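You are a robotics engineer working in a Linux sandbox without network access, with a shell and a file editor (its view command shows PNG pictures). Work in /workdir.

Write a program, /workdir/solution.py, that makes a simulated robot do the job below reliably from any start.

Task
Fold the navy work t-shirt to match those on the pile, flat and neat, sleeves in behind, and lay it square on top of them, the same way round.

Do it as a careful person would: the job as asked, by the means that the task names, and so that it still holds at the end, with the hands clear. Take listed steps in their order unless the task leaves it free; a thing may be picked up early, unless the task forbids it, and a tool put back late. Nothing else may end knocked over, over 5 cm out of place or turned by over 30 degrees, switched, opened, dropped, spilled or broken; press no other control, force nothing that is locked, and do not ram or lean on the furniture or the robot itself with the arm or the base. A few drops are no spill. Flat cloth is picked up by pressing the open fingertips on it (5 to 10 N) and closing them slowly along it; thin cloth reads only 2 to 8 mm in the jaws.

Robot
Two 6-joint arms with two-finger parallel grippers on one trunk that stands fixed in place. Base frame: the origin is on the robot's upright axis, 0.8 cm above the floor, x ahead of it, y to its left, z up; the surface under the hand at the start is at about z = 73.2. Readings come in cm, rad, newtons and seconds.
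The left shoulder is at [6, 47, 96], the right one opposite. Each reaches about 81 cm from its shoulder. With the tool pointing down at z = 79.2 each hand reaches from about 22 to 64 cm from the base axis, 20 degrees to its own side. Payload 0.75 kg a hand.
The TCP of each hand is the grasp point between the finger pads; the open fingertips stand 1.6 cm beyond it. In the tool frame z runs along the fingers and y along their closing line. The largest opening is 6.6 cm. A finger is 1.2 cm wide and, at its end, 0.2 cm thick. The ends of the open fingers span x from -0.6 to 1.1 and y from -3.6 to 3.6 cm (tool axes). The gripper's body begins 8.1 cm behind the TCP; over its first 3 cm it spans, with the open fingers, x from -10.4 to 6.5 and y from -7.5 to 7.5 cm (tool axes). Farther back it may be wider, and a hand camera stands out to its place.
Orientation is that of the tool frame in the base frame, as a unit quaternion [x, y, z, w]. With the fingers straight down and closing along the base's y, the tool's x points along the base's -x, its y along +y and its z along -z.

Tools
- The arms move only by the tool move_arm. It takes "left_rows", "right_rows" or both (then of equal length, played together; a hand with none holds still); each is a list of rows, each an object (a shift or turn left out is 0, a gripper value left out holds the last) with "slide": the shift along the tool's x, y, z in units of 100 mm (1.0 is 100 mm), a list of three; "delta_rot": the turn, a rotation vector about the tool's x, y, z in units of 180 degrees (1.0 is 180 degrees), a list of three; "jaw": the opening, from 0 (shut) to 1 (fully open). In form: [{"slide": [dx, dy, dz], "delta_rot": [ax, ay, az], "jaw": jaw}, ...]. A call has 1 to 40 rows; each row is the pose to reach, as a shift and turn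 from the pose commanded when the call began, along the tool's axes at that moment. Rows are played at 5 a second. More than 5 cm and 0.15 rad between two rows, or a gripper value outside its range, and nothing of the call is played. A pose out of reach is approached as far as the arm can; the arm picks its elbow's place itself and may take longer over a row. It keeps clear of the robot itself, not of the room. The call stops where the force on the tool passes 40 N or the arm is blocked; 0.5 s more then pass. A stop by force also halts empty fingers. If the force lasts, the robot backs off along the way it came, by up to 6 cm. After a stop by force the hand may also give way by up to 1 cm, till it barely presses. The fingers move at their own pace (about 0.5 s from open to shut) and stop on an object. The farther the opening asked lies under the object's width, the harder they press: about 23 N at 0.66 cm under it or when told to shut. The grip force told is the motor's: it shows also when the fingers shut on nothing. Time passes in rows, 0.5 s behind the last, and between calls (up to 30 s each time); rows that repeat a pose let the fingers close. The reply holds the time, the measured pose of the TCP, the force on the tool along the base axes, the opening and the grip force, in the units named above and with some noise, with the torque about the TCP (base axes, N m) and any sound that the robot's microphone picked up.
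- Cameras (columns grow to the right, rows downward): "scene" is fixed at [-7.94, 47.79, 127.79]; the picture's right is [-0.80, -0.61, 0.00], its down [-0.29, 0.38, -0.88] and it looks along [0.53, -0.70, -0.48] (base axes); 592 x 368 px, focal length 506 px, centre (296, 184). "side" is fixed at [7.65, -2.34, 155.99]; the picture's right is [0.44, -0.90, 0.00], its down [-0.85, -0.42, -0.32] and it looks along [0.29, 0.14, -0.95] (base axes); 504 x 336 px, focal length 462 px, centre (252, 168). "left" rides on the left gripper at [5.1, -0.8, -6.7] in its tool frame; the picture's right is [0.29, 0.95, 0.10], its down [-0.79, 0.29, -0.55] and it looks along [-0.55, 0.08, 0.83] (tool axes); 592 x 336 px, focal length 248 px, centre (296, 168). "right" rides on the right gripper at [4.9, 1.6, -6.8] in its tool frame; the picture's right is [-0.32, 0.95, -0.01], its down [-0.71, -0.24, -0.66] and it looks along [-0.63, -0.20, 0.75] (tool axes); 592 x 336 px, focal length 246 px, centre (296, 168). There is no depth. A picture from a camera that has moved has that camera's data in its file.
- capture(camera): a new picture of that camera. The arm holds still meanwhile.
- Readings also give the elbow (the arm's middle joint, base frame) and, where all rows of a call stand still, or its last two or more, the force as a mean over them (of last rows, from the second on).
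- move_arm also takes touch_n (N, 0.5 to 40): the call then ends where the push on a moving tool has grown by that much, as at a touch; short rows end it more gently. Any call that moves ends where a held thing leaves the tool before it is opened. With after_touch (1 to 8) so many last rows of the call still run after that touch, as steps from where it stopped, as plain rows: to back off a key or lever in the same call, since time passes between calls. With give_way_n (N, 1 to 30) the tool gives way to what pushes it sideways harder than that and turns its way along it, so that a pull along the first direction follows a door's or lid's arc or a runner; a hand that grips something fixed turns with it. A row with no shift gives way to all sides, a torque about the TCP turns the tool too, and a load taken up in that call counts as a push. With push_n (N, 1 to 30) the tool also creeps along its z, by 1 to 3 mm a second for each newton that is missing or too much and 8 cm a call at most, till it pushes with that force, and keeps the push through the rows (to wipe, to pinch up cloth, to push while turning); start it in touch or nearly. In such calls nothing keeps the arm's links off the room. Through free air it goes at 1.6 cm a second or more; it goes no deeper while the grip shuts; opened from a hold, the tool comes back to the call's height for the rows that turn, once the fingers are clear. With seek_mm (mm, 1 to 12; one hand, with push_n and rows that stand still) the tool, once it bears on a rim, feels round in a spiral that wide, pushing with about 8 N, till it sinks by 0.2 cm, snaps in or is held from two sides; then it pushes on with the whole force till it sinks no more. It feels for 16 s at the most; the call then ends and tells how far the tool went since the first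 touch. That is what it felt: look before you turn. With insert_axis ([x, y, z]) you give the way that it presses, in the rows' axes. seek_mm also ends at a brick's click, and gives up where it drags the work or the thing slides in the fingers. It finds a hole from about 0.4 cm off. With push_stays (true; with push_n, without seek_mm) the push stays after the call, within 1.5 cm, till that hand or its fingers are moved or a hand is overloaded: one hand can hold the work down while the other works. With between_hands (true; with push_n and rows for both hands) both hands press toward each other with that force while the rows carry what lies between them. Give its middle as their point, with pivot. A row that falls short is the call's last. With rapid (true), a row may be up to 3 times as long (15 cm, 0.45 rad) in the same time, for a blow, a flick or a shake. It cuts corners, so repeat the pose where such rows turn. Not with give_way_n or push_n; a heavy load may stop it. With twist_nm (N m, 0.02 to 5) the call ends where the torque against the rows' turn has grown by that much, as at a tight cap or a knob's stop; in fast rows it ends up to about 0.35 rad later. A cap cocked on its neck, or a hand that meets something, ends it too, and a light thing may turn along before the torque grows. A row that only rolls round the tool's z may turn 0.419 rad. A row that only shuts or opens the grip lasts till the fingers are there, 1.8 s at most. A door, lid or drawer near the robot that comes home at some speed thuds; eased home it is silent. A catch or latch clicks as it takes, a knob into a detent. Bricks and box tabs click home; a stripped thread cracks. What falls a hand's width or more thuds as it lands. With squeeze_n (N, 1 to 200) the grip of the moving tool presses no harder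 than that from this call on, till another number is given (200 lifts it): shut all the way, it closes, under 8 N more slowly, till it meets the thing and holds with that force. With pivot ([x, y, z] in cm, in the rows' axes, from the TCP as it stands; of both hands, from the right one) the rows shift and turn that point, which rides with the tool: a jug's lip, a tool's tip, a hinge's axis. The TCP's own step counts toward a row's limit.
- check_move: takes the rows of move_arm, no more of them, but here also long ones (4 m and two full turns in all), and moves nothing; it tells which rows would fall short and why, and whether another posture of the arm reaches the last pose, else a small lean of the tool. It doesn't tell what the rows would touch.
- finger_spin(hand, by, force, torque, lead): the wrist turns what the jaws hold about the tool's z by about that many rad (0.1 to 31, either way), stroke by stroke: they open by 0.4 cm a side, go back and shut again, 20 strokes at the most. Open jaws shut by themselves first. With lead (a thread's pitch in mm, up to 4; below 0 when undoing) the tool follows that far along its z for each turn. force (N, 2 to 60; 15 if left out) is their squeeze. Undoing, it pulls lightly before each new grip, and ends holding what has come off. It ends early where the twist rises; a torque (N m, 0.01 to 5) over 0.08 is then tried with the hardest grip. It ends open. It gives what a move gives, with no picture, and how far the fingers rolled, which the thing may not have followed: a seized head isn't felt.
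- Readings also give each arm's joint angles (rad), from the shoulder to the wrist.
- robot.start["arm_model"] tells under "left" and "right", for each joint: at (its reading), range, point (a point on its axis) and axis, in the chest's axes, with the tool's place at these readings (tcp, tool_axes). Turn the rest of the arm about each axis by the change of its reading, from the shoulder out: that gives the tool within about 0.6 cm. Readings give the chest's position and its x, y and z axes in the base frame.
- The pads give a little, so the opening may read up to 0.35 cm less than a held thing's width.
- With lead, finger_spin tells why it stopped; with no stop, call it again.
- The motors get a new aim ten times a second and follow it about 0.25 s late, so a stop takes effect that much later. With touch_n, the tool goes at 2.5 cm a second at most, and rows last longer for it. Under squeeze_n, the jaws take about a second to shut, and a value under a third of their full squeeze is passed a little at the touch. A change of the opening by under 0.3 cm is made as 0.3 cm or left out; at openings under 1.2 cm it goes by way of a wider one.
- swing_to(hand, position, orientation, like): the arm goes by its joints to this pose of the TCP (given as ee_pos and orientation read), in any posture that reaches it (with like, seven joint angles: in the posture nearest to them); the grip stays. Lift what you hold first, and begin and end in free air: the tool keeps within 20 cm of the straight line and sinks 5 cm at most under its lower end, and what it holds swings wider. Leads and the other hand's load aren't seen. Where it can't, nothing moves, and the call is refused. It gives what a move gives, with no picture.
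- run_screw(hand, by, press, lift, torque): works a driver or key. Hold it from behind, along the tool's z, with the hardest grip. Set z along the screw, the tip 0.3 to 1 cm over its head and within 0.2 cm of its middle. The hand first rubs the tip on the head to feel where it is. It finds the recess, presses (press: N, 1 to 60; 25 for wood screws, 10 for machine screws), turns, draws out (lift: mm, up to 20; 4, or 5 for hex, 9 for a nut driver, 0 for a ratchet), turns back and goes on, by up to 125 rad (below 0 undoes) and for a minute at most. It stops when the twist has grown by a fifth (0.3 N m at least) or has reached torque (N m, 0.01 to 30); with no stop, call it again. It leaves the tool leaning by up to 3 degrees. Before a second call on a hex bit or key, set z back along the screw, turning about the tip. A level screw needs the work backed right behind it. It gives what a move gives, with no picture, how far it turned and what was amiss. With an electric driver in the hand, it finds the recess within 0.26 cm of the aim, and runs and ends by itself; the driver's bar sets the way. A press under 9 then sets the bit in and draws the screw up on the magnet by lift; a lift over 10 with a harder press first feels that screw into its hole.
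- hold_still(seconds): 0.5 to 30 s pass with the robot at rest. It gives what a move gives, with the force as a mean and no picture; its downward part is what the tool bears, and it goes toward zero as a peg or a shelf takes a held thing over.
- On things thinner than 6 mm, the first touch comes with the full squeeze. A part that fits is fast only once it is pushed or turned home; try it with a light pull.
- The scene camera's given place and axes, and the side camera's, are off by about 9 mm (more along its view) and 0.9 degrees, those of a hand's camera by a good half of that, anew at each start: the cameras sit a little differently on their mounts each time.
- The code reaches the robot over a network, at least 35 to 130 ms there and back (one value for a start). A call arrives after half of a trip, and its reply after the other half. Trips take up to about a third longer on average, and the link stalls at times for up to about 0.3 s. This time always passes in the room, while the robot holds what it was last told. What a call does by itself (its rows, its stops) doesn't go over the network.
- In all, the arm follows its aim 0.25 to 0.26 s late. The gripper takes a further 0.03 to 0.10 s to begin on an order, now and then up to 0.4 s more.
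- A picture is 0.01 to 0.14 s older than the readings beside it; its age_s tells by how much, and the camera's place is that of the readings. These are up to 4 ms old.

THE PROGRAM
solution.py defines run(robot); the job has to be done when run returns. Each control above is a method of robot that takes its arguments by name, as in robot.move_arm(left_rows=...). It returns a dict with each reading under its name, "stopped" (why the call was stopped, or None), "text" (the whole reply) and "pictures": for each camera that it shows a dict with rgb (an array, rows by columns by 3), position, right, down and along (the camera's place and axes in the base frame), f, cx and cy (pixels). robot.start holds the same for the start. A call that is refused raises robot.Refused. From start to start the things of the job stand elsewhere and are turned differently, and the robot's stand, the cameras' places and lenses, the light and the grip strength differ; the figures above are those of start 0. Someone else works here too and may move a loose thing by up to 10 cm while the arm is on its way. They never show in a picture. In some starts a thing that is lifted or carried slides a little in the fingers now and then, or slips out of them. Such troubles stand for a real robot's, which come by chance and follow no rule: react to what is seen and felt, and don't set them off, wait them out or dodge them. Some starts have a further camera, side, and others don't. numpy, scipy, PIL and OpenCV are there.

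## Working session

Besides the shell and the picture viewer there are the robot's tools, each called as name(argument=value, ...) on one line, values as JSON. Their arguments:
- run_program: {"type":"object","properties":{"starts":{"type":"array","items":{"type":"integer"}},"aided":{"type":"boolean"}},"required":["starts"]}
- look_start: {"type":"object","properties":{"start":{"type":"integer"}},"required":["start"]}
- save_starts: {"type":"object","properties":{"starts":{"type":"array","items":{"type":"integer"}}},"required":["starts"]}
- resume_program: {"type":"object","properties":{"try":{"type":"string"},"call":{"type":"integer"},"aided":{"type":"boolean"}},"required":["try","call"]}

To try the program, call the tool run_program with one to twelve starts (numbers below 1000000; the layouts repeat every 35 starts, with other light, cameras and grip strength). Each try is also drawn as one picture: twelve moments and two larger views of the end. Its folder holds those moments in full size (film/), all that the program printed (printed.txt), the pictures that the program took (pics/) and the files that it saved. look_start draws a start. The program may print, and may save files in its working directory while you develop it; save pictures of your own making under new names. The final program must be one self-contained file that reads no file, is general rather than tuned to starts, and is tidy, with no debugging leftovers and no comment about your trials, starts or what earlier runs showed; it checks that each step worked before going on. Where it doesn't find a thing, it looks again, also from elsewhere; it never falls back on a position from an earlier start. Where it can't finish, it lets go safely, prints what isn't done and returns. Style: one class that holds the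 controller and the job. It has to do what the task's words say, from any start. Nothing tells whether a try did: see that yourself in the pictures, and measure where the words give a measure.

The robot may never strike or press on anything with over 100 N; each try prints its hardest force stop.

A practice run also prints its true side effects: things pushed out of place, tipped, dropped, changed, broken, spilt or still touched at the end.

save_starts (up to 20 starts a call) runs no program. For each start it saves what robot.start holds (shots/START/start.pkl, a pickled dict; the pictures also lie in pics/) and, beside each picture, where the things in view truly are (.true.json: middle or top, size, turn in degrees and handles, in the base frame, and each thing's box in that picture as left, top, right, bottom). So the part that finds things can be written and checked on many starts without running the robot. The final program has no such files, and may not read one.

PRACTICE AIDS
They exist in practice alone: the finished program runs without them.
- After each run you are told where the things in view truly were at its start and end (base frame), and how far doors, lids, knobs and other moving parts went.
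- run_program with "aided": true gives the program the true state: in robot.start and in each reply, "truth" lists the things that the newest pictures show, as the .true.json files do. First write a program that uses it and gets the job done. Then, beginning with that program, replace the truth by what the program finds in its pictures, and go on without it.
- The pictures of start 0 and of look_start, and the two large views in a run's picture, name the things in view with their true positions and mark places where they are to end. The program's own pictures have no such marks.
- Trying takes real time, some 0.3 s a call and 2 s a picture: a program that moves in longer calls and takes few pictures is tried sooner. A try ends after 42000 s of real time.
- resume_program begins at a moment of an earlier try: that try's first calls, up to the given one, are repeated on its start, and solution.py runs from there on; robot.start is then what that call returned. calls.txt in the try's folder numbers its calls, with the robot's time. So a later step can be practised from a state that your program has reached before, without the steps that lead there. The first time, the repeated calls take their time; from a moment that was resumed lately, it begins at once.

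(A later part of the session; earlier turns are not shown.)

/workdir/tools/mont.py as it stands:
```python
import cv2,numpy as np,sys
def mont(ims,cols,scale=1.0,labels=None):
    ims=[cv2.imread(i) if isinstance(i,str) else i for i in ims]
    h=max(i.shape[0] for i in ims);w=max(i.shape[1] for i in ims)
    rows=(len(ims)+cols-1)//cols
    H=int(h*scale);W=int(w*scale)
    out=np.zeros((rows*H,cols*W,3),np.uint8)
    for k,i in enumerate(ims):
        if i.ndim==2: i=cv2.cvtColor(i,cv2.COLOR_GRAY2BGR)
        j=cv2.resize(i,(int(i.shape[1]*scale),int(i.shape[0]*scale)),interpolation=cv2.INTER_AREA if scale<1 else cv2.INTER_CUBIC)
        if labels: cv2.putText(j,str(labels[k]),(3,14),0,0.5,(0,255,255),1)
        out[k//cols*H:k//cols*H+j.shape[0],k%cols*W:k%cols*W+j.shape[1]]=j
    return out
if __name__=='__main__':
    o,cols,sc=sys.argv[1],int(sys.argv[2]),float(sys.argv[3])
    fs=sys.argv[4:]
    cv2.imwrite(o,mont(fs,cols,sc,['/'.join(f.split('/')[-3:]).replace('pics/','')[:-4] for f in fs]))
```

```bash
cd /workdir; mkdir -p dev; cat > dev/base.py <<'E'
import time, pickle, os, sys
import numpy as np, cv2
from scipy.spatial.transform import Rotation as Rot, Slerp
np.set_printoptions(precision=2, suppress=True, linewidth=160)
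HANDS=('left','right')
SH={'left':np.array([6,47,96.]),'right':np.array([6,-47,96.])}
DOWN=np.diag([-1.,1,-1])
def unit(v):
    v=np.asarray(v,float);return v/np.linalg.norm(v)
def rz(a): return Rot.from_rotvec([0,0,np.radians(a)]).as_matrix()
def tool(yaw=0,lean=0,toward=0):
    """fingers down, turned by yaw, then leaned so that tips point toward azimuth 'toward'"""
    t=np.radians(toward)
    return Rot.from_rotvec(np.radians(lean)*np.array([np.sin(t),-np.cos(t),0])).as_matrix()@rz(yaw)@DOWN
class Base:
    def __init__(s,robot):
        s.r=robot;s.last=robot.start;s.t0=time.time();s.log=[];s.n=0
        s.cmd={h:s.meas(h) for h in HANDS}
        s.truth=robot.start.get('truth')
    def meas(s,h):
        return np.array(s.last[h+'_ee_pos'],float),Rot.from_quat(s.last[h+'_orientation']).as_matrix()
    def took(s,r,what):
        s.last={**s.last,**r}
        if r.get('truth'): s.truth=r['truth']
        s.log.append((what,{k:v for k,v in r.items() if k!='pictures'},dict(s.cmd)))
        return r
    def rep(s,what,hands=HANDS):
        o=f"[{time.time()-s.t0:6.1f} t={s.last['time_s']:.1f} #{len(s.log)}] {what} stop={s.last.get('stopped')}"
        for h in hands:
            p,R=s.meas(h);c,C=s.cmd[h]
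            o+=f"\n    {h[0]} p={p} err={p-c} rot={np.degrees(Rot.from_matrix(R@C.T).as_rotvec())} F={s.last[h+'_force']} w={s.last[h+'_gripper_width']} g={s.last[h+'_grip_force']}"
        print(o,flush=True)
    def swing(s,h,p,R,**k):
        r=s.r.swing_to(hand=h,position=[float(x) for x in p],orientation=[float(x) for x in Rot.from_matrix(R).as_quat()],**k)
        s.cmd[h]=(np.array(p,float),R);s.took(r,'swing');s.rep('swing',[h]);return r
    def play(s,paths,**k):
        n=len(next(iter(paths.values())))
        for a in range(0,n,40):
            args={}
            for h,path in paths.items():
                p0,R0=s.cmd[h];rows=[]
                for p,R,j in path[a:a+40]:
                    row={'slide':(R0.T@(p-p0)/10).tolist(),'delta_rot':(Rot.from_matrix(R0.T@R).as_rotvec()/np.pi).tolist()}
                    if j is not None: row['jaw']=float(j)
                    rows.append(row)
                args[h+'_rows']=rows
            r=s.r.move_arm(**args,**k)
            for h,path in paths.items(): s.cmd[h]=path[a:a+40][-1][:2]
            s.took(r,'move')
            if r['stopped']:
                print(r['text'])
                for h in paths: s.cmd[h]=s.meas(h)
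                break
        return r
    def go(s,step=3.,turn=0.12,hold=0,quiet=False,opts={},**goals):
        """goals: hand=[(p,R,jaw),...] way points, same count for both hands"""
        goals={h:(g if isinstance(g,list) else [g]) for h,g in goals.items()}
        cur={h:s.cmd[h] for h in goals};paths={h:[] for h in goals}
        for i in range(len(next(iter(goals.values())))):
            n=1;seg={}
            for h in goals:
                g=tuple(goals[h][i])+(None,None)
                p=cur[h][0] if g[0] is None else np.array(g[0],float);R=cur[h][1] if g[1] is None else g[1]
                w=Rot.from_matrix(R@cur[h][1].T).as_rotvec()
                n=max(n,int(np.ceil(np.linalg.norm(p-cur[h][0])/step-1e-6)),int(np.ceil(np.linalg.norm(w)/turn-1e-6)))
                seg[h]=(p,R,w,g[2])
            for h,(p,R,w,j) in seg.items():
                for t in np.arange(1,n+1)/n:
                    paths[h].append((cur[h][0]+t*(p-cur[h][0]),Rot.from_rotvec(w*t).as_matrix()@cur[h][1],j))
                cur[h]=(p,R)
        for h in paths: paths[h]+=[paths[h][-1]]*hold
        r=s.play(paths,**opts)
        if not quiet:s.rep('go',list(goals))
        return r
    def jaw(s,n=1,opts={},**j):
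        r=s.play({h:[s.cmd[h]+(v0+(v-v0)*(i+1)/n,) for v0 in [min(1,s.last[h+'_gripper_width']/6.6)] for i in range(n)] for h,v in j.items()},**opts)
        s.rep('jaw',list(j));return r
    def cap(s,*cams):
        out=[]
        for c in cams:
            r=s.r.capture(camera=c);s.took(r,'cap '+c);out.append(r['pictures'][c])
        print(f'[{time.time()-s.t0:6.1f} #{len(s.log)}] cap',cams,flush=True)
        return out
    def shirt(s):
        return [t for t in s.truth if t['name'].startswith('navy')][0]
    def save(s):
        pickle.dump(s.log,open('log.pkl','wb'))
E
cat > dev/e1.py <<'E'
def run(robot):
    b=Base(robot)
    print(os.getcwd(),robot.start.get('truth'))
    r=b.swing('right',[30,-45,110],tool())
    print(r['text'],list(r['pictures']),list(r))
    r=b.swing('left',[35,15,120],tool(0,15,180));b.cap('left')
    print(b.log[-1][1])
    r=b.go(left=([45,15,125],tool(-60,15,180)));b.cap('left')
    print(r['text'],list(r['pictures']),list(r))
    r=b.go(left=([45,10,125],tool(-90,10,0)));b.cap('left')
    r=b.go(left=([35,10,100],tool(0,10,180)));b.cap('left')
    r=b.go(left=([35,20,90],tool(0)));b.cap('left')
    r=b.go(left=([38,5,90],tool(0)));b.cap('left')
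    r=b.go(left=([45,42,85],tool(0)),right=([38,-40,105],tool(0,10,180)));b.cap('right')
    r=b.go(right=([30,-8,92],tool(0)));b.cap('right')
    r=b.go(left=([45,42,77],tool(0)))
    for z in np.arange(76.5,72.4,-0.5):
        b.go(left=([45,42,z],),hold=2)
    b.cap('left')
    b.go(left=([45,42,85],))
    b.save()
E
cat dev/base.py dev/e1.py > solution.py
```

```text
(no output)
```

run_program(starts=[3], aided=true)

```text
start 3: the program crashed; ended at 2 s after 2 calls; force stops 0; side effects: none; picture: runs/004_start3/film.png
truly, at the start (base frame, cm): navy work t-shirt middle [35.2, 6.4, 75.3], its own corners (two of the hem, then the upper outer ends) [[22.8, -8.9, 73.7], [19.6, 20.6, 74.0], [41.2, 29.9, 74.0], [38.4, -12.5, 76.0]], the middle of its top edge [48.3, 10.5, 74.4], 32% lying open; folded work t-shirt middle [49.1, -37.3, 76.5], turned -84.0 degrees; folded work t-shirt middle [49.8, -37.9, 74.5], turned -86.0 degrees
truly, at the end (base frame, cm): navy work t-shirt middle [35.2, 6.4, 75.3], its own corners (two of the hem, then the upper outer ends) [[22.8, -8.9, 73.7], [19.6, 20.6, 74.0], [41.2, 29.9, 74.0], [38.4, -12.5, 76.0]], the middle of its top edge [48.3, 10.5, 74.4], 32% lying open; folded work t-shirt middle [49.1, -37.3, 76.5], turned -84.0 degrees; folded work t-shirt middle [49.8, -37.9, 74.5], turned -86.0 degrees
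], [39.6, 31.9, 73.7], [19.6, 20.6, 74.0], [31.7, -14.8, 74.4]], 'top_z': 80.4, 'own_corners': [[22.8, -8.9, 73.7], [19.6, 20.6, 74.0], [41.2, 29.9, 74.0], [38.4, -12.5, 76.0]], 'lies_open': 0.32, 'neck': [48.3, 10.5, 74.4]}, {'name': 'folded work t-shirt', 'centre': [49.1, -37.3, 76.5], 'size': [28.6, 37.2, 2.0], 'yaw': -84.0, 'tilt': 0, 'foot_top_z': [75.5, 77.5]}, {'name': 'folded work t-shirt', 'centre': [49.8, -37.9, 74.5], 'size': [28.6, 37.2, 2.0], 'yaw': -86.0, 'tilt': 0, 'foot_top_z': [73.2, 75.7]}]
[   1.1 t=1.7 #1] swing stop=None
    r p=[ 30.22 -44.81 109.61] err=[ 0.22  0.19 -0.39] rot=[0.11 0.92 0.11] F=[2.8, 0.8, 2.2] w=6.6 g=0.1
time_s: 1.7
left_ee_pos: [41.97, 26.37, 99.76]
left_orientation: [0.002, 1.0, 0.005, -0.008]
left_force: [1.0, -0.5, 0.4]
left_ft_torque: [0.05, 0.06, -0.01]
left_gripper_width: 6.6
left_grip_force: 0.0
left_joint angles: [0.522, 0.213, 0.0, 1.503, 0.0, 1.445, 0.517]
left_elbow: [16.5, 40.9, 124.11]
right_ee_pos: [30.22, -44.81, 109.61]
right_orientation: [-0.001, 1.0, 0.001, -0.008]
right_force: [2.8, 0.8, 2.2]
right_ft_torque: [0.03, -0.07, -0.06]
right_gripper_width: 6.6
right_grip_force: 0.1
right_joint angles: [0.089, -0.365, 0.0, 1.822, 0.002, 1.702, 0.086]
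right_elbow: [0.89, -47.5, 126.11]
chest position: [0.0, -0.02, 96.0]
chest axes: [[1.0, -0.0001, 0.0], [0.0001, 1.0, 0.0], [0.0, 0.0, 1.0]] [] ['stopped', 'text', 'time_s', 'left_ee_pos', 'left_orientation', 'left_force', 'left_ft_torque', 'left_gripper_width', 'left_grip_force', 'left_joint angles', 'left_elbow', 'right_ee_pos', 'right_orientation', 'right_force', 'right_ft_torque', 'right_gripper_width', 'right_grip_force', 'right_joint angles', 'right_elbow', 'chest position', 'chest axes', 'truth', 'pictures']
Traceback (most recent call last):
  File "solution.py", line 93, in run
    r=b.swing('left',[35,15,120],tool(0,15,180));b.cap('left')
  File "solution.py", line 34, in swing
    r=s.r.swing_to(hand=h,position=[float(x) for x in p],orientation=[float(x) for x in Rot.from_matrix(R).as_quat()],**k)
Refused: it found no way there; nothing moved
```

```bash
cd /workdir; python3 - <<'E'
s=open('dev/base.py').read()
s=s.replace("class Base:",'''L1,L2,L3,OFF=30.59,30.0,19.98,0.197
def ik(h,p,R,flip=False):
    W=np.asarray(p,float)-L3*R[:,2]-SH[h]
    phi=np.arctan2(W[1],W[0]);r=np.hypot(*W[:2]);d=np.linalg.norm(W)
    if d>L1+L2-0.05: return None,d
    bend=np.arccos((d*d-L1*L1-L2*L2)/(2*L1*L2))
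    t1=np.arctan2(r,W[2])-np.arctan2(L2*np.sin(bend),L1+L2*np.cos(bend));t2=t1+bend
    M=Rot.from_euler('ZY',[phi,t2]).as_matrix().T@R
    q5=np.arccos(np.clip(M[2,2],-1,1));q4=np.arctan2(M[1,2],M[0,2]);q6=np.arctan2(M[2,1],-M[2,0])
    if flip: q5=-q5;q4=(q4+2*np.pi)%(2*np.pi)-np.pi;q6=(q6+2*np.pi)%(2*np.pi)-np.pi
    m=-1 if h=='left' else 1
    return np.array([m*phi,t1-OFF,0,bend+OFF,m*q4,q5,m*q6]),d
def ok(h,p,R,flip=False):
    q,d=ik(h,p,R,flip)
    return q is not None and d<59.8 and abs(q[0])<3 and -1.8<q[1]<1.2 and q[3]<3.05 and abs(q[4])<3 and -1.8<q[5]<2.17 and abs(q[6])<3
class Base:''')
s=s.replace("                    rows.append(row)\n","                    rows.append(row)\n                    if not (ok(h,p,R) or ok(h,p,R,True)): print('   !! reach',h,p,ik(h,p,R))\n")
open('dev/base.py','w').write(s)
E
python3 - <<'E'
exec(open('/workdir/dev/base.py').read())
print(ik('left',[31.59, 16.12, 108.0],Rot.from_quat([0.001, 1.0, 0.008, -0.006]).as_matrix()))
print(ik('right',[26.69, -11.14, 107.71],Rot.from_quat([-0.003, 1.0, -0.009, -0.006]).as_matrix()))
# reach in the arm's plane: max z for radial distance and lean
for lean in (-30,-15,0,15,30,45,60,90,120):
    row=[]
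    for r in range(15,82,5):
        zs=[z for z in np.arange(74,180,1.) if ok('left',[6+r,47,z],tool(0,lean,0)) or ok('left',[6+r,47,z],tool(0,lean,0),True)]
        row.append(f'{r}:{min(zs):.0f}-{max(zs):.0f}' if zs else f'{r}:-')
    print(lean,' '.join(row))
E
```

```text
(array([ 0.88,  0.16,  0.  ,  1.3 , -0.  ,  1.7 ,  0.88]), np.float64(51.60481152639024))
(array([1.05, 0.21, 0.  , 1.24, 0.  , 1.71, 1.04]), np.float64(52.477418077673924))
-30 15:74-111 20:74-111 25:74-111 30:74-109 35:74-107 40:74-104 45:74-98 50:- 55:- 60:- 65:- 70:- 75:- 80:-
-15 15:74-116 20:74-117 25:74-117 30:74-116 35:74-114 40:74-112 45:74-108 50:74-99 55:- 60:- 65:- 70:- 75:- 80:-
0 15:74-121 20:74-123 25:74-123 30:74-123 35:74-121 40:74-119 45:74-115 50:74-108 55:74-99 60:- 65:- 70:- 75:- 80:-
15 15:74-128 20:74-129 25:74-130 30:74-129 35:74-128 40:74-125 45:74-121 50:74-116 55:74-109 60:74-100 65:- 70:- 75:- 80:-
30 15:86-135 20:74-136 25:74-136 30:74-135 35:74-133 40:74-130 45:74-127 50:74-123 55:74-118 60:74-111 65:74-102 70:- 75:- 80:-
45 15:91-141 20:74-141 25:74-140 30:74-139 35:74-137 40:74-135 45:74-133 50:74-129 55:74-125 60:74-120 65:74-113 70:74-103 75:- 80:-
60 15:- 20:95-145 25:76-145 30:74-144 35:74-143 40:74-141 45:74-139 50:74-136 55:74-132 60:74-127 65:74-122 70:74-114 75:80-101 80:-
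90 15:- 20:105-155 25:104-155 30:93-154 35:89-153 40:82-152 45:74-150 50:74-147 55:74-144 60:74-140 65:76-135 70:79-128 75:85-119 80:-
120 15:- 20:115-165 25:111-165 30:108-164 35:107-163 40:105-161 45:102-158 50:97-156 55:88-152 60:85-147 65:87-142 70:92-134 75:100-121 80:-<string>:20: RuntimeWarning: invalid value encountered in arccos
```

```bash
cd /workdir; cat > dev/e1.py <<'E'
def run(robot):
    b=Base(robot)
    print(os.getcwd())
    r=b.swing('right',[30,-45,110],tool())
    r=b.swing('left',[30,20,112],tool(0,15,180));b.cap('left')
    r=b.go(left=([35,15,114],tool(-45,0,180)));b.cap('left')
    print(r['text'],list(r['pictures']),list(r))
    r=b.go(left=([35,10,112],tool(-90,0,0)));b.cap('left')
    r=b.go(left=([35,10,100],tool(0,15,180)));b.cap('left')
    r=b.go(left=([35,20,90],tool(0)));b.cap('left')
    r=b.go(left=([38,5,90],tool(0)));b.cap('left')
    r=b.go(left=([45,42,85],tool(0)),right=([38,-40,105],tool(0,10,180)));b.cap('right')
    r=b.go(right=([30,-8,92],tool(0)));b.cap('right')
    r=b.go(left=([45,42,78],tool(0)))
    for z in np.arange(76.5,72.4,-0.5):
        b.go(left=([45,42,z],),hold=2)
    b.cap('left')
    b.go(left=([45,42,85],))
    b.save()
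E
cat dev/base.py dev/e1.py > solution.py
```

```text
(no output)
```

run_program(starts=[3], aided=true)

```text
start 3: the program ran to its end; ended at 33 s after 29 calls; force stops 3, the hardest at 58 N; side effects: none; picture: runs/005_start3/film.png
truly, at the start (base frame, cm): navy work t-shirt middle [35.2, 6.4, 75.3], its own corners (two of the hem, then the upper outer ends) [[22.8, -8.9, 73.7], [19.6, 20.6, 74.0], [41.2, 29.9, 74.0], [38.4, -12.5, 76.0]], the middle of its top edge [48.3, 10.5, 74.4], 32% lying open; folded work t-shirt middle [49.1, -37.3, 76.5], turned -84.0 degrees; folded work t-shirt middle [49.8, -37.9, 74.5], turned -86.0 degrees
truly, at the end (base frame, cm): navy work t-shirt middle [35.2, 6.4, 75.3], its own corners (two of the hem, then the upper outer ends) [[22.8, -8.9, 73.7], [19.6, 20.6, 74.0], [41.2, 29.9, 74.0], [38.4, -12.5, 76.0]], the middle of its top edge [48.3, 10.5, 74.4], 32% lying open; punch comb middle [40.5, 67.7, 77.1], turned -85.0 degrees; punch comb middle [40.1, 72.4, 77.2], turned -85.0 degrees; punch comb middle [39.7, 77.2, 77.2], turned -85.0 degrees; folded work t-shirt middle [49.1, -37.3, 76.5], turned -84.0 degrees; folded work t-shirt middle [49.8, -37.9, 74.5], turned -86.0 degrees; punch comb middle [39.3, 82.0, 77.3], turned -85.0 degrees
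.81, -8.48, 91.25]
right_orientation: [-0.002, 1.0, -0.012, -0.008]
right_force: [0.9, 0.6, 0.6]
right_mean force: [0.82, 0.72, -0.37]
right_ft_torque: [0.04, 0.02, 0.01]
right_gripper_width: 6.6
right_grip_force: 0.1
right_joint angles: [1.018, 0.412, 0.0, 1.494, 0.002, 1.262, 1.012]
right_elbow: [15.19, -32.11, 121.09]
left joints allow a turn about the tool's z of: [3.142, -2.967]
chest position: [-0.01, -0.03, 96.02]
chest axes: [[1.0, -0.0001, 0.0001], [0.0001, 1.0, 0.0001], [-0.0001, -0.0001, 1.0]]
stops so far: 2, the hardest at 49 N
stopped in row 3 (left hand): the force on the tool passed its limit at 49 N (the readings are from after the stop); the commanded pose is now the measured one
[  20.5 t=30.9 #26] go stop=stopped in row 3 (left hand): the force on the tool passed its limit at 49 N (the readings are from after the stop); the commanded pose is now the measured one
    l p=[44.67 41.82 75.35] err=[0. 0. 0.] rot=[0. 0. 0.] F=[-0.1, -0.2, 6.5] w=6.6 g=0.0
time_s: 31.9
left_ee_pos: [44.72, 41.81, 75.35]
left_orientation: [0.021, 1.0, -0.001, -0.008]
left_force: [-0.2, 0.4, 5.7]
left_mean force: [-20.26, 4.3, 39.29]
left_ft_torque: [-0.28, 0.08, -0.14]
left_gripper_width: 6.6
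left_grip_force: 0.1
left_joint angles: [0.131, 0.541, 0.0, 1.923, 0.005, 0.695, 0.086]
left_elbow: [26.39, 44.31, 118.68]
right_ee_pos: [29.81, -8.49, 91.25]
right_orientation: [-0.002, 1.0, -0.012, -0.008]
right_force: [0.3, 0.3, -0.7]
right_mean force: [0.41, 1.14, -0.45]
right_ft_torque: [-0.03, 0.01, 0.03]
right_gripper_width: 6.6
right_grip_force: 0.0
right_joint angles: [1.018, 0.412, 0.0, 1.494, 0.002, 1.262, 1.012]
right_elbow: [15.19, -32.11, 121.09]
left joints allow a turn about the tool's z of: [3.142, -2.967]
chest position: [-0.01, -0.03, 96.02]
chest axes: [[1.0, -0.0001, 0.0001], [0.0001, 1.0, 0.0001], [-0.0001, -0.0001, 1.0]]
stops so far: 3, the hardest at 58 N
stopped in row 3 (left hand): the force on the tool passed its limit at 58 N (the readings are from after the stop); the commanded pose is now the measured one
[  21.1 t=31.9 #27] go stop=stopped in row 3 (left hand): the force on the tool passed its limit at 58 N (the readings are from after the stop); the commanded pose is now the measured one
    l p=[44.72 41.81 75.35] err=[0. 0. 0.] rot=[0. 0. 0.] F=[-0.2, 0.4, 5.7] w=6.6 g=0.1
[  21.4 #28] cap ('left',)
[  22.2 t=33.3 #29] go stop=None
    l p=[44.48 41.86 84.06] err=[-0.52 -0.14 -0.94] rot=[0.13 0.91 0.11] F=[-0.9, -1.5, -1.8] w=6.6 g=0.0
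```

```bash
cd /workdir; ls runs/005_start3 runs/005_start3/*/; grep -v '^left_\|^right_\|^chest' runs/005_start3/printed.txt | cut -c1-220| head -70; cat runs/005_start3/calls.txt | cut -c1-150 | head; python3 tools/mont.py view/a.png 3 1 $(ls runs/005_start3/pics/*.png | tail -n +5)
```

```text
runs/005_start3:
calls.txt
film
film.png
log.pkl
pics
printed.txt
solution.py

runs/005_start3/film/:
00_0s.png
01_5s.png
02_5s.png
03_11s.png
04_11s.png
05_18s.png
06_18s.png
07_23s.png
08_23s.png
09_29s.png
10_29s.png
11_33s.png

runs/005_start3/pics/:
000_left.json
000_left.png
000_right.json
000_right.png
000_scene.json
000_scene.png
000_side.json
000_side.png
003_left.json
003_left.png
006_left.json
006_left.png
008_left.json
008_left.png
011_left.json
011_left.png
013_left.json
013_left.png
015_left.json
015_left.png
018_right.json
018_right.png
020_right.json
020_right.png
033_left.json
033_left.png
/workdir/runs/005_start3
[   0.9 t=1.7 #1] swing stop=None
    r p=[ 30.2  -44.86 109.64] err=[ 0.2   0.14 -0.36] rot=[0.11 0.92 0.  ] F=[2.8, 0.7, 2.2] w=6.6 g=0.1
[   1.7 t=3.0 #2] swing stop=None
    l p=[ 30.36  19.98 110.62] err=[ 0.36 -0.02 -1.38] rot=[ 1.49  1.55 -0.08] F=[0.6, 0.3, -1.3] w=6.6 g=0.1
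[   2.1 #3] cap ('left',)
[   3.3 t=5.1 #4] go stop=None
    l p=[ 35.21  15.18 113.23] err=[ 0.21  0.18 -0.77] rot=[0.99 1.2  0.8 ] F=[-3.3, 4.2, -2.6] w=6.6 g=0.0
[   3.7 #5] cap ('left',)
time_s: 5.1
left joints allow a turn about the tool's z of: [2.967, -2.967]
[   4.9 t=7.2 #6] go stop=None
    l p=[ 35.09  10.16 111.22] err=[ 0.09  0.16 -0.78] rot=[0.89 0.73 0.81] F=[-4.4, 5.4, -3.6] w=6.6 g=0.0
[   5.2 #7] cap ('left',)
[   7.3 t=10.7 #8] go stop=None
    l p=[34.81  9.9  99.13] err=[-0.19 -0.1  -0.87] rot=[ 1.03  0.51 -0.94] F=[-0.6, -0.1, 0.4] w=6.6 g=0.0
[   7.7 #9] cap ('left',)
[   8.6 t=12.4 #10] go stop=None
    l p=[34.57 20.02 88.89] err=[-0.43  0.02 -1.11] rot=[1.03 1.6  0.  ] F=[2.7, -2.2, -1.2] w=6.6 g=0.0
[   8.9 #11] cap ('left',)
[  10.0 t=14.3 #12] go stop=None
    l p=[37.82  5.62 89.06] err=[-0.18  0.62 -0.94] rot=[ 1.03  0.92 -0.23] F=[-3.4, 3.3, 0.0] w=6.6 g=0.0
[  10.3 #13] cap ('left',)
[  12.1 t=17.5 #14] go stop=None
    l p=[44.62 41.85 84.14] err=[-0.38 -0.15 -0.86] rot=[0.11 1.49 0.23] F=[2.2, 0.1, 0.1] w=6.6 g=0.1
    r p=[ 37.71 -40.41 104.32] err=[-0.29 -0.41 -0.68] rot=[-0.13  1.14 -0.22] F=[-3.4, -1.6, -1.6] w=6.6 g=0.0
[  12.6 #15] cap ('right',)
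[  14.3 t=20.6 #16] go stop=None
    r p=[29.71 -8.53 91.24] err=[-0.29 -0.53 -0.76] rot=[-1.37  1.03  0.34] F=[-1.6, -4.2, -0.2] w=6.6 g=0.0
[  14.6 #17] cap ('right',)
[  15.2 t=21.8 #18] go stop=None
    l p=[44.59 41.83 77.85] err=[-0.41 -0.17 -0.15] rot=[-0.11  0.69 -0.  ] F=[1.1, -0.2, 1.4] w=6.6 g=0.1
[  15.9 t=23.0 #19] go stop=None
    l p=[44.64 41.83 76.25] err=[-0.36 -0.17 -0.25] rot=[-0.11  0.57 -0.  ] F=[-0.3, -0.3, 0.9] w=6.6 g=0.1
[  16.6 t=24.2 #20] go stop=None
    l p=[44.54 41.83 75.65] err=[-0.46 -0.17 -0.35] rot=[-0.    0.92 -0.  ] F=[-1.0, 0.1, 0.8] w=6.6 g=0.1
[  17.2 t=25.4 #21] go stop=None
    l p=[44.56 41.82 75.34] err=[-0.44 -0.18 -0.16] rot=[-0.   0.8 -0. ] F=[-3.1, 0.3, 8.3] w=6.59 g=0.1
[  17.9 t=26.6 #22] go stop=None
    l p=[44.58 41.82 75.32] err=[-0.42 -0.18  0.32] rot=[-0.    0.69 -0.23] F=[-7.1, 1.6, 17.6] w=6.57 g=0.1
[  18.6 t=27.8 #23] go stop=None
    l p=[44.6  41.82 75.3 ] err=[-0.4  -0.18  0.8 ] rot=[-0.11  0.69 -0.34] F=[-10.9, 2.2, 27.8] w=6.57 g=0.1
[  19.3 t=28.9 #24] go stop=None
    l p=[44.65 41.83 75.27] err=[-0.35 -0.17  1.27] rot=[-0.11  0.57 -0.8 ] F=[-14.9, 3.9, 36.7] w=6.55 g=0.0
time_s: 29.8
left joints allow a turn about the tool's z of: [3.142, -2.967]
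stops so far: 1, the hardest at 45 N
stopped in row 2 (left hand): the force on the tool passed its limit at 45 N (the readings are from after the stop); the commanded pose is now the measured one
[  19.9 t=29.8 #25] go stop=stopped in row 2 (left hand): the force on the tool passed its limit at 45 N (the readings are from after the stop); the commanded pose is now the measured one
    l p=[44.6  41.82 75.35] err=[0. 0. 0.] rot=[0. 0. 0.] F=[1.3, 0.0, 4.4] w=6.6 g=0.1
time_s: 30.9
left joints allow a turn about the tool's z of: [3.142, -2.967]
stops so far: 2, the hardest at 49 N
stopped in row 3 (left hand): the force on the tool passed its limit at 49 N (the readings are from after the stop); the commanded pose is now the measured one
[  20.5 t=30.9 #26] go stop=stopped in row 3 (left hand): the force on the tool passed its limit at 49 N (the readings are from after the stop); the commanded pose is now the measured one
    l p=[44.67 41.82 75.35] err=[0. 0. 0.] rot=[0. 0. 0.] F=[-0.1, -0.2, 6.5] w=6.6 g=0.0
time_s: 31.9
left joints allow a turn about the tool's z of: [3.142, -2.967]
stops so far: 3, the hardest at 58 N
stopped in row 3 (left hand): the force on the tool passed its limit at 58 N (the readings are from after the stop); the commanded pose is now the measured one
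[  21.1 t=31.9 #27] go stop=stopped in row 3 (left hand): the force on the tool passed its limit at 58 N (the readings are from after the stop); the commanded pose is now the measured one
    l p=[44.72 41.81 75.35] err=[0. 0. 0.] rot=[0. 0. 0.] F=[-0.2, 0.4, 5.7] w=6.6 g=0.1
[  21.4 #28] cap ('left',)
[  22.2 t=33.3 #29] go stop=None
    l p=[44.48 41.86 84.06] err=[-0.52 -0.14 -0.94] rot=[0.13 0.91 0.11] F=[-0.9, -1.5, -1.8] w=6.6 g=0.0
1 1.7 s swing_to
2 3.0 s swing_to
3 3.1 s capture
4 5.1 s move_arm
5 5.2 s capture
6 7.2 s move_arm
7 7.2 s capture
8 10.7 s move_arm
9 10.8 s capture
10 12.4 s move_arm
```

View /workdir/runs/005_start3/film.png

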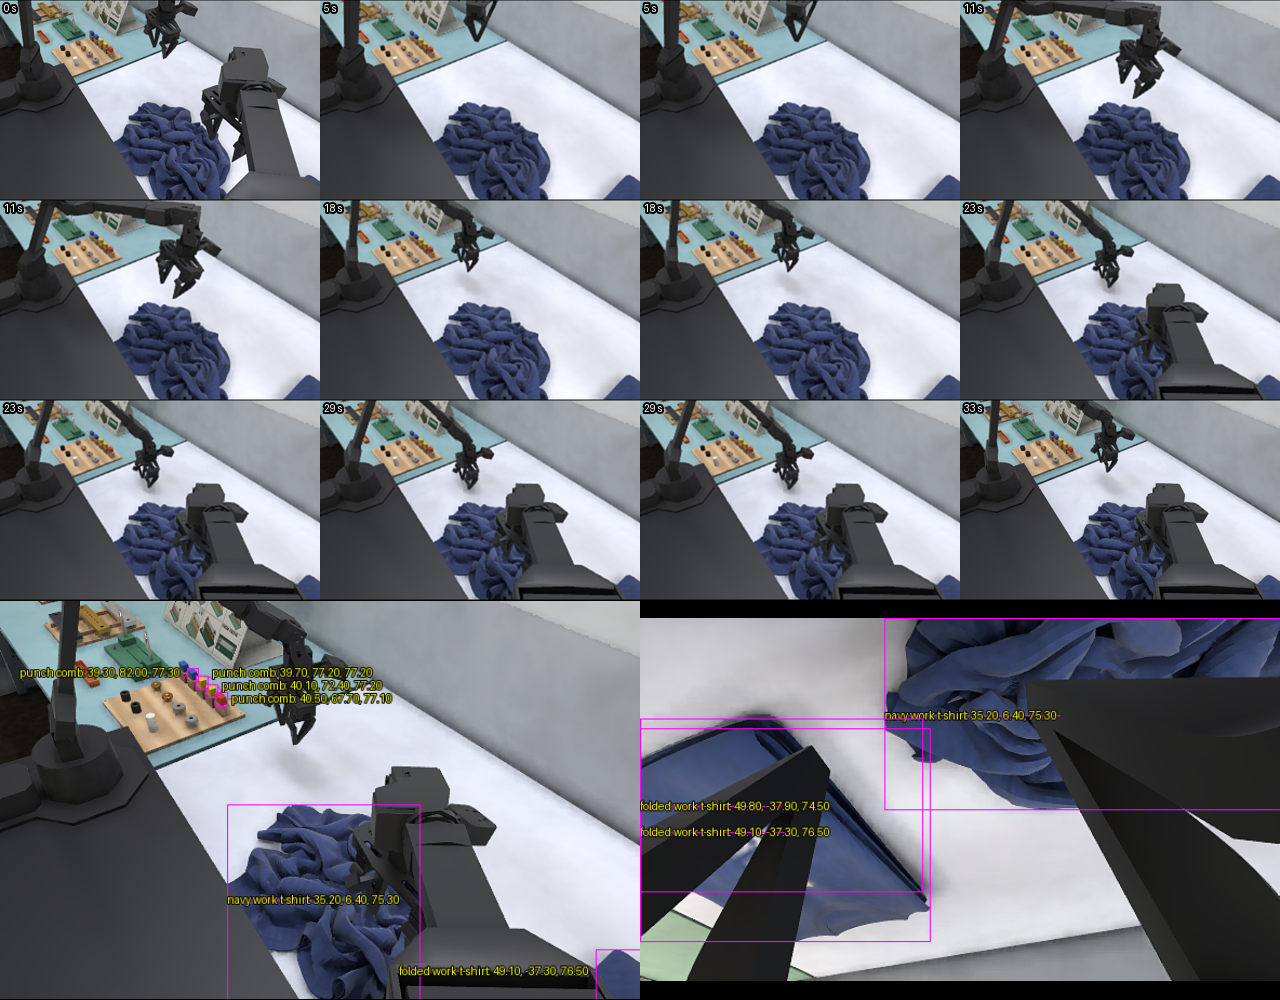

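View /workdir/view/a.png

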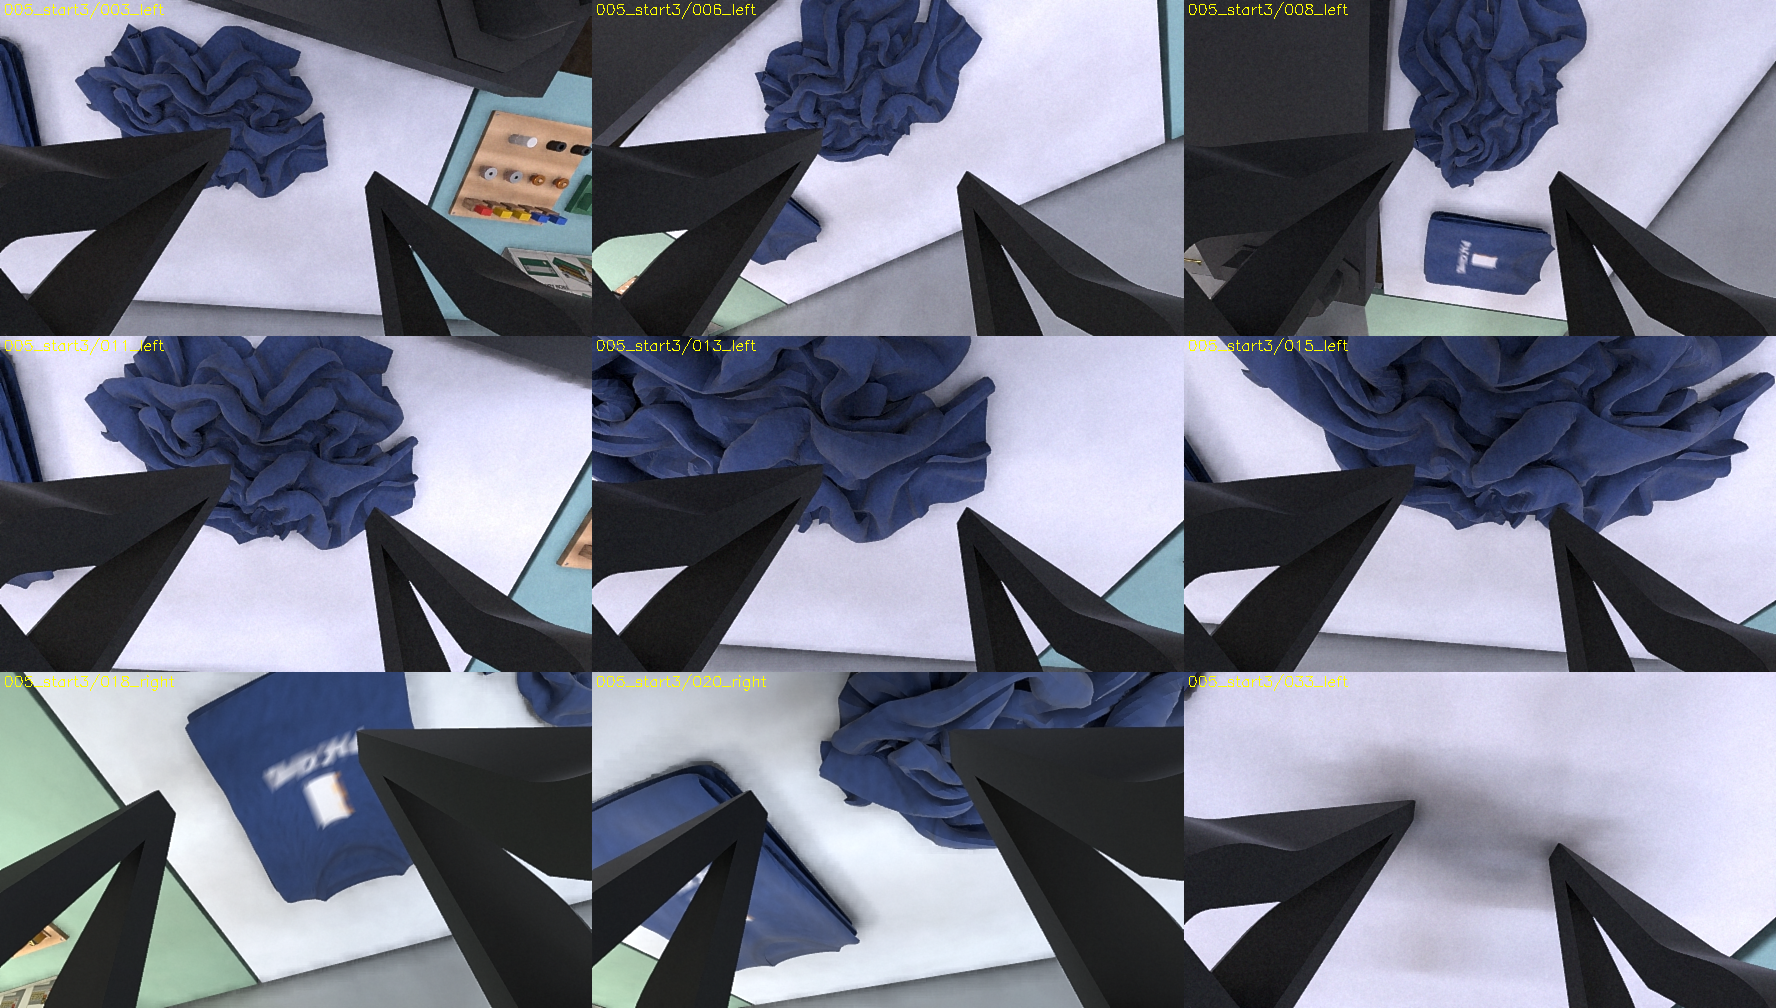

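```bash
cd /workdir; cat >> dev/base.py <<'E'
    def show(s):
        t=s.shirt();print('   TRUTH',{k:t[k] for k in t if k not in('name','box')},flush=True)
    def pinch(s,zt,open_=1.0,press=0.4,n=6,**g):
        """g: hand=(xy,R): finger tips on xy"""
        def at(xy,R,dz):
            low=max(0,R[2,0]*-1.1,R[2,0]*0.6)
            return np.array([xy[0],xy[1],zt+dz+low])-1.6*R[:,2]
        s.go(**{h:[(at(xy,R,9),R,open_),(at(xy,R,2),R,open_)] for h,(xy,R) in g.items()},step=4)
        s.go(**{h:(at(xy,R,0.3-press),R) for h,(xy,R) in g.items()},step=1,hold=1)
        s.jaw(n=n,**{h:0 for h in g})
E
cat > dev/e2.py <<'E'
def run(robot):
    b=Base(robot)
    t=b.shirt();zt=t['centre'][2]-1.7
    c=np.array(t['own_corners']);m=np.array(t['centre'])
    pr=c[0]+2*unit(m-c[0]);pl=c[1]+2*unit(m-c[1])
    b.swing('right',[pr[0],pr[1]-5,95],tool())
    b.swing('left',[pl[0],pl[1]+5,95],tool())
    b.pinch(zt,open_=0.7,left=(pl,tool()),right=(pr,tool()))
    b.cap('left','right','side');b.show()
    b.go(left=([30,25,95],),right=([30,-10,95],))
    b.cap('left','right','side','scene');b.show()
    b.go(left=([45,30,125],tool(0,50,0)),right=([45,-18,125],tool(0,50,0)))
    b.cap('left','right','side','scene');b.show()
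    b.save()
E
cat dev/base.py dev/e2.py > solution.py
```

```text
(no output)
```

run_program(starts=[9], aided=true)

```text
start 9: the program ran to its end; ended at 20 s after 18 calls; force stops 0; side effects: work tee is still touched; picture: runs/006_start9/film.png
truly, at the start (base frame, cm): navy work t-shirt middle [41.7, 12.8, 74.9], its own corners (two of the hem, then the upper outer ends) [[34.5, -5.5, 73.4], [22.4, 21.6, 73.6], [40.2, 37.0, 73.7], [50.4, -4.1, 75.6]], the middle of its top edge [52.8, 20.8, 74.0], 32% lying open; folded work t-shirt middle [52.0, -32.7, 76.1], turned -82.0 degrees; folded work t-shirt middle [52.5, -33.0, 74.1], turned -84.0 degrees
truly, at the end (base frame, cm): navy work t-shirt middle [46.9, 9.3, 91.5], its own corners (two of the hem, then the upper outer ends) [[45.4, -16.9, 121.5], [43.4, 29.3, 124.1], [41.4, 37.7, 73.3], [51.7, -10.3, 75.5]], the middle of its top edge [54.9, 15.7, 75.2], 19% lying open
.61 93.41] err=[-0.2   0.03 -1.59] rot=[-1.6   1.15 -0.23] F=[4.1, 5.2, 0.5] w=6.61 g=0.1
[   1.4 t=2.3 #2] swing stop=None
    l p=[24.28 25.93 94.51] err=[ 0.06  0.16 -0.49] rot=[1.03 0.92 0.  ] F=[2.0, -1.8, 0.7] w=6.61 g=0.0
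[   4.6 t=4.2 #3] go stop=None
    l p=[24.38 20.93 76.84] err=[0.16 0.16 0.04] rot=[0.23 0.11 0.11] F=[0.4, -0.6, 1.7] w=4.61 g=0.0
    r p=[35.36 -3.9  76.51] err=[ 0.13 -0.26 -0.29] rot=[-0.46  0.46  0.  ] F=[0.4, 0.9, 1.5] w=4.61 g=0.1
[  14.0 t=5.4 #4] go stop=None
    l p=[24.39 20.94 75.04] err=[0.17 0.17 0.34] rot=[0.   0.   0.23] F=[0.4, 0.2, 3.9] w=4.61 g=0.0
    r p=[35.45 -3.67 75.13] err=[ 0.22 -0.03  0.43] rot=[ 0.34 -0.11 -0.11] F=[-1.3, -2.8, 11.3] w=4.57 g=0.1
[  85.4 t=13.0 #5] jaw stop=None
    l p=[24.35 20.83 75.06] err=[0.13 0.06 0.36] rot=[-0.11  0.    0.34] F=[1.5, 0.2, 7.5] w=0.45 g=3.9
    r p=[35.47 -3.36 75.1 ] err=[0.24 0.28 0.4 ] rot=[ 0.69 -0.34  0.  ] F=[-1.9, -1.8, 10.3] w=0.65 g=5.0
[  90.8 #8] cap ('left', 'right', 'side')
   TRUTH {'centre': [41.6, 12.8, 74.9], 'corners': [[58.2, 16.5, 73.4], [38.0, 38.5, 73.4], [24.1, 11.4, 73.4], [47.8, -8.7, 75.0]], 'top_z': 79.9, 'own_corners': [[34.8, -3.3, 73.4], [22.7, 20.0, 75.5], [40.2, 37.0, 73.6], [50.5, -4.2, 75.6]], 'lies_open': 0.32, 'neck': [52.8, 20.8, 74.0]}
[ 111.0 t=15.5 #9] go stop=None
    l p=[29.53 25.42 94.25] err=[-0.47  0.42 -0.75] rot=[ 1.26  1.37 -0.23] F=[-0.1, -0.3, -2.8] w=0.23 g=27.8
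    r p=[ 30.17 -10.29  93.52] err=[ 0.17 -0.29 -1.48] rot=[-1.26  0.69  0.  ] F=[3.1, 3.3, 0.8] w=0.23 g=27.6
[ 117.1 #13] cap ('left', 'right', 'side', 'scene')
   TRUTH {'centre': [40.8, 12.4, 76.7], 'corners': [[51.1, 31.0, 73.4], [30.0, 32.0, 74.4], [29.2, -10.0, 91.8], [50.9, -7.3, 74.5]], 'top_z': 94.9, 'own_corners': [[29.2, -10.0, 91.8], [28.1, 25.0, 94.8], [40.2, 37.0, 73.6], [50.8, -4.4, 75.6]], 'lies_open': 0.35, 'neck': [52.8, 20.8, 74.1]}
[ 149.7 t=19.1 #14] go stop=None
    l p=[ 44.98  29.55 124.16] err=[-0.02 -0.45 -0.84] rot=[ 0.14  1.84 -0.57] F=[-3.6, 0.8, -3.1] w=0.23 g=28.9
    r p=[ 44.76 -17.25 123.29] err=[-0.24  0.75 -1.71] rot=[-1.26  1.95  0.8 ] F=[-1.8, -0.4, -2.4] w=0.23 g=28.3
[ 157.4 #18] cap ('left', 'right', 'side', 'scene')
   TRUTH {'centre': [46.9, 9.3, 91.5], 'corners': [[49.6, -16.1, 81.5], [40.5, 39.3, 74.4], [39.1, 39.3, 74.2], [44.5, -17.0, 122.6]], 'top_z': 125.7, 'own_corners': [[45.4, -16.9, 121.5], [43.4, 29.3, 124.1], [41.4, 37.7, 73.3], [51.7, -10.3, 75.5]], 'lies_open': 0.19, 'neck': [54.9, 15.7, 75.2]}
```

```bash
cd /workdir; cat > tools/last.sh <<'E'
#!/bin/bash
# last.sh [cols] [scale] [skip] [run]
d=${4:-$(ls -d runs/* | tail -1)}
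python3 tools/mont.py view/a.png ${1:-3} ${2:-1} $(ls $d/pics/*.png | grep -v /000_ | tail -n +${3:-1})
E
chmod +x tools/last.sh; tools/last.sh 3 0.9
```

```text
(no output)
```

View /workdir/view/a.png

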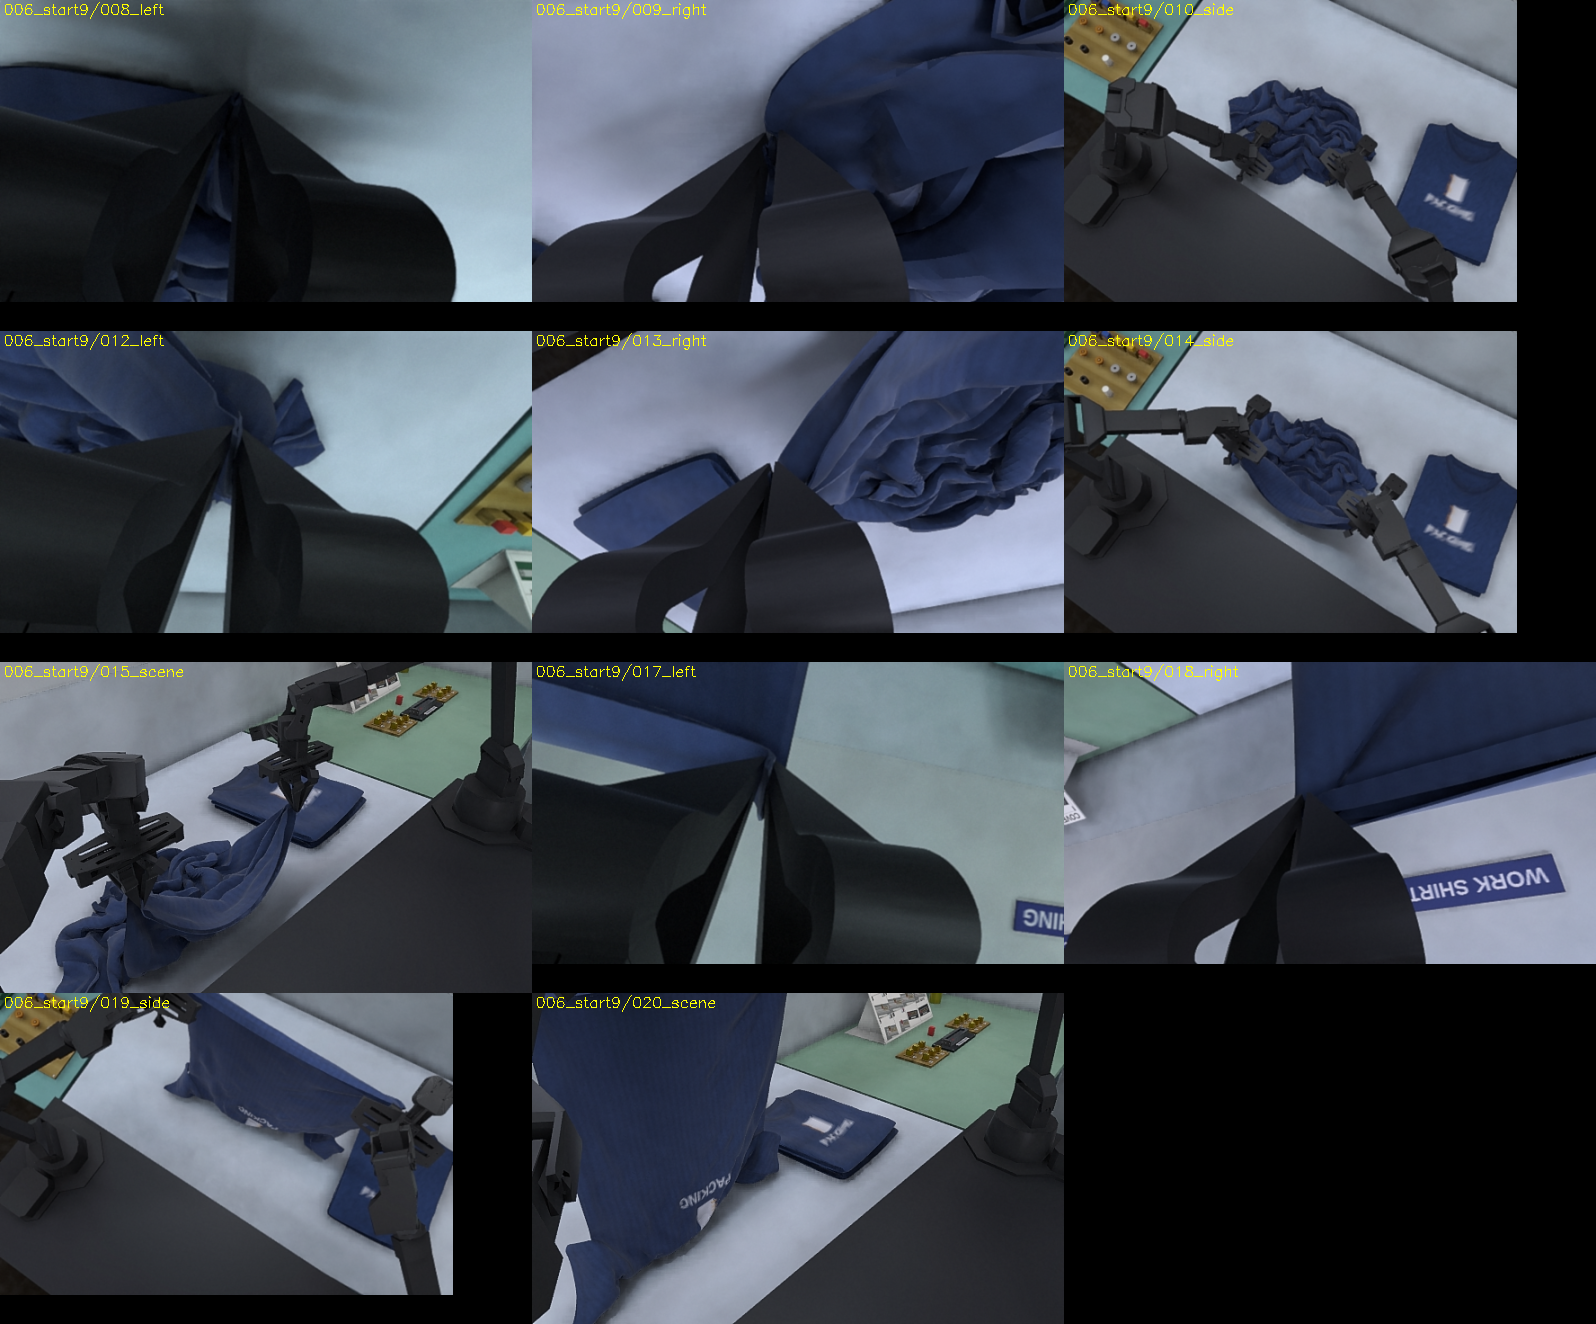

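```bash
cd /workdir; cat >> dev/base.py <<'E'
    def mount(s,h):
        st=s.r.start
        if not hasattr(s,'mnt'): s.mnt={}
        if h not in s.mnt:
            if h not in st['pictures']:
                s.cap(h);st=s.last
            p=st['pictures'][h];R=Rot.from_quat(st[h+'_orientation']).as_matrix()
            s.mnt[h]=(R.T@(p['position']-np.array(st[h+'_ee_pos'])),R.T@np.stack([p['right'],p['down'],p['along']],1))
        return s.mnt[h]
E
cat > dev/e3.py <<'E'
def run(robot):
    b=Base(robot);print(time.time())
    t=b.shirt();zt=t['centre'][2]-1.7
    m=np.array(t['centre'])
    print(b.mount('left'),b.mount('right'))
    b.swing('right',[30,-45,115],tool(0));b.cap('right')
    b.swing('left',[30,45,115],tool(0));b.cap('left','side','scene')
    for h,sg in(('left',1),('right',-1)):
        for p,R in [([35,35*sg,118],tool(-45*sg)),([42,30*sg,116],tool(-90*sg)),([42,20*sg,106],tool(-90*sg,15,90*sg)),([34,12*sg,106],tool(0,15,180)),([40,8*sg,95],tool(0,20,180)),([42,40*sg,110],tool(0,15,180))]:
            b.go(**{h:(p,R)},step=4.5,turn=0.14);b.cap(h)
    b.save();print(time.time())
E
cat dev/base.py dev/e3.py > solution.py
```

```text
(no output)
```

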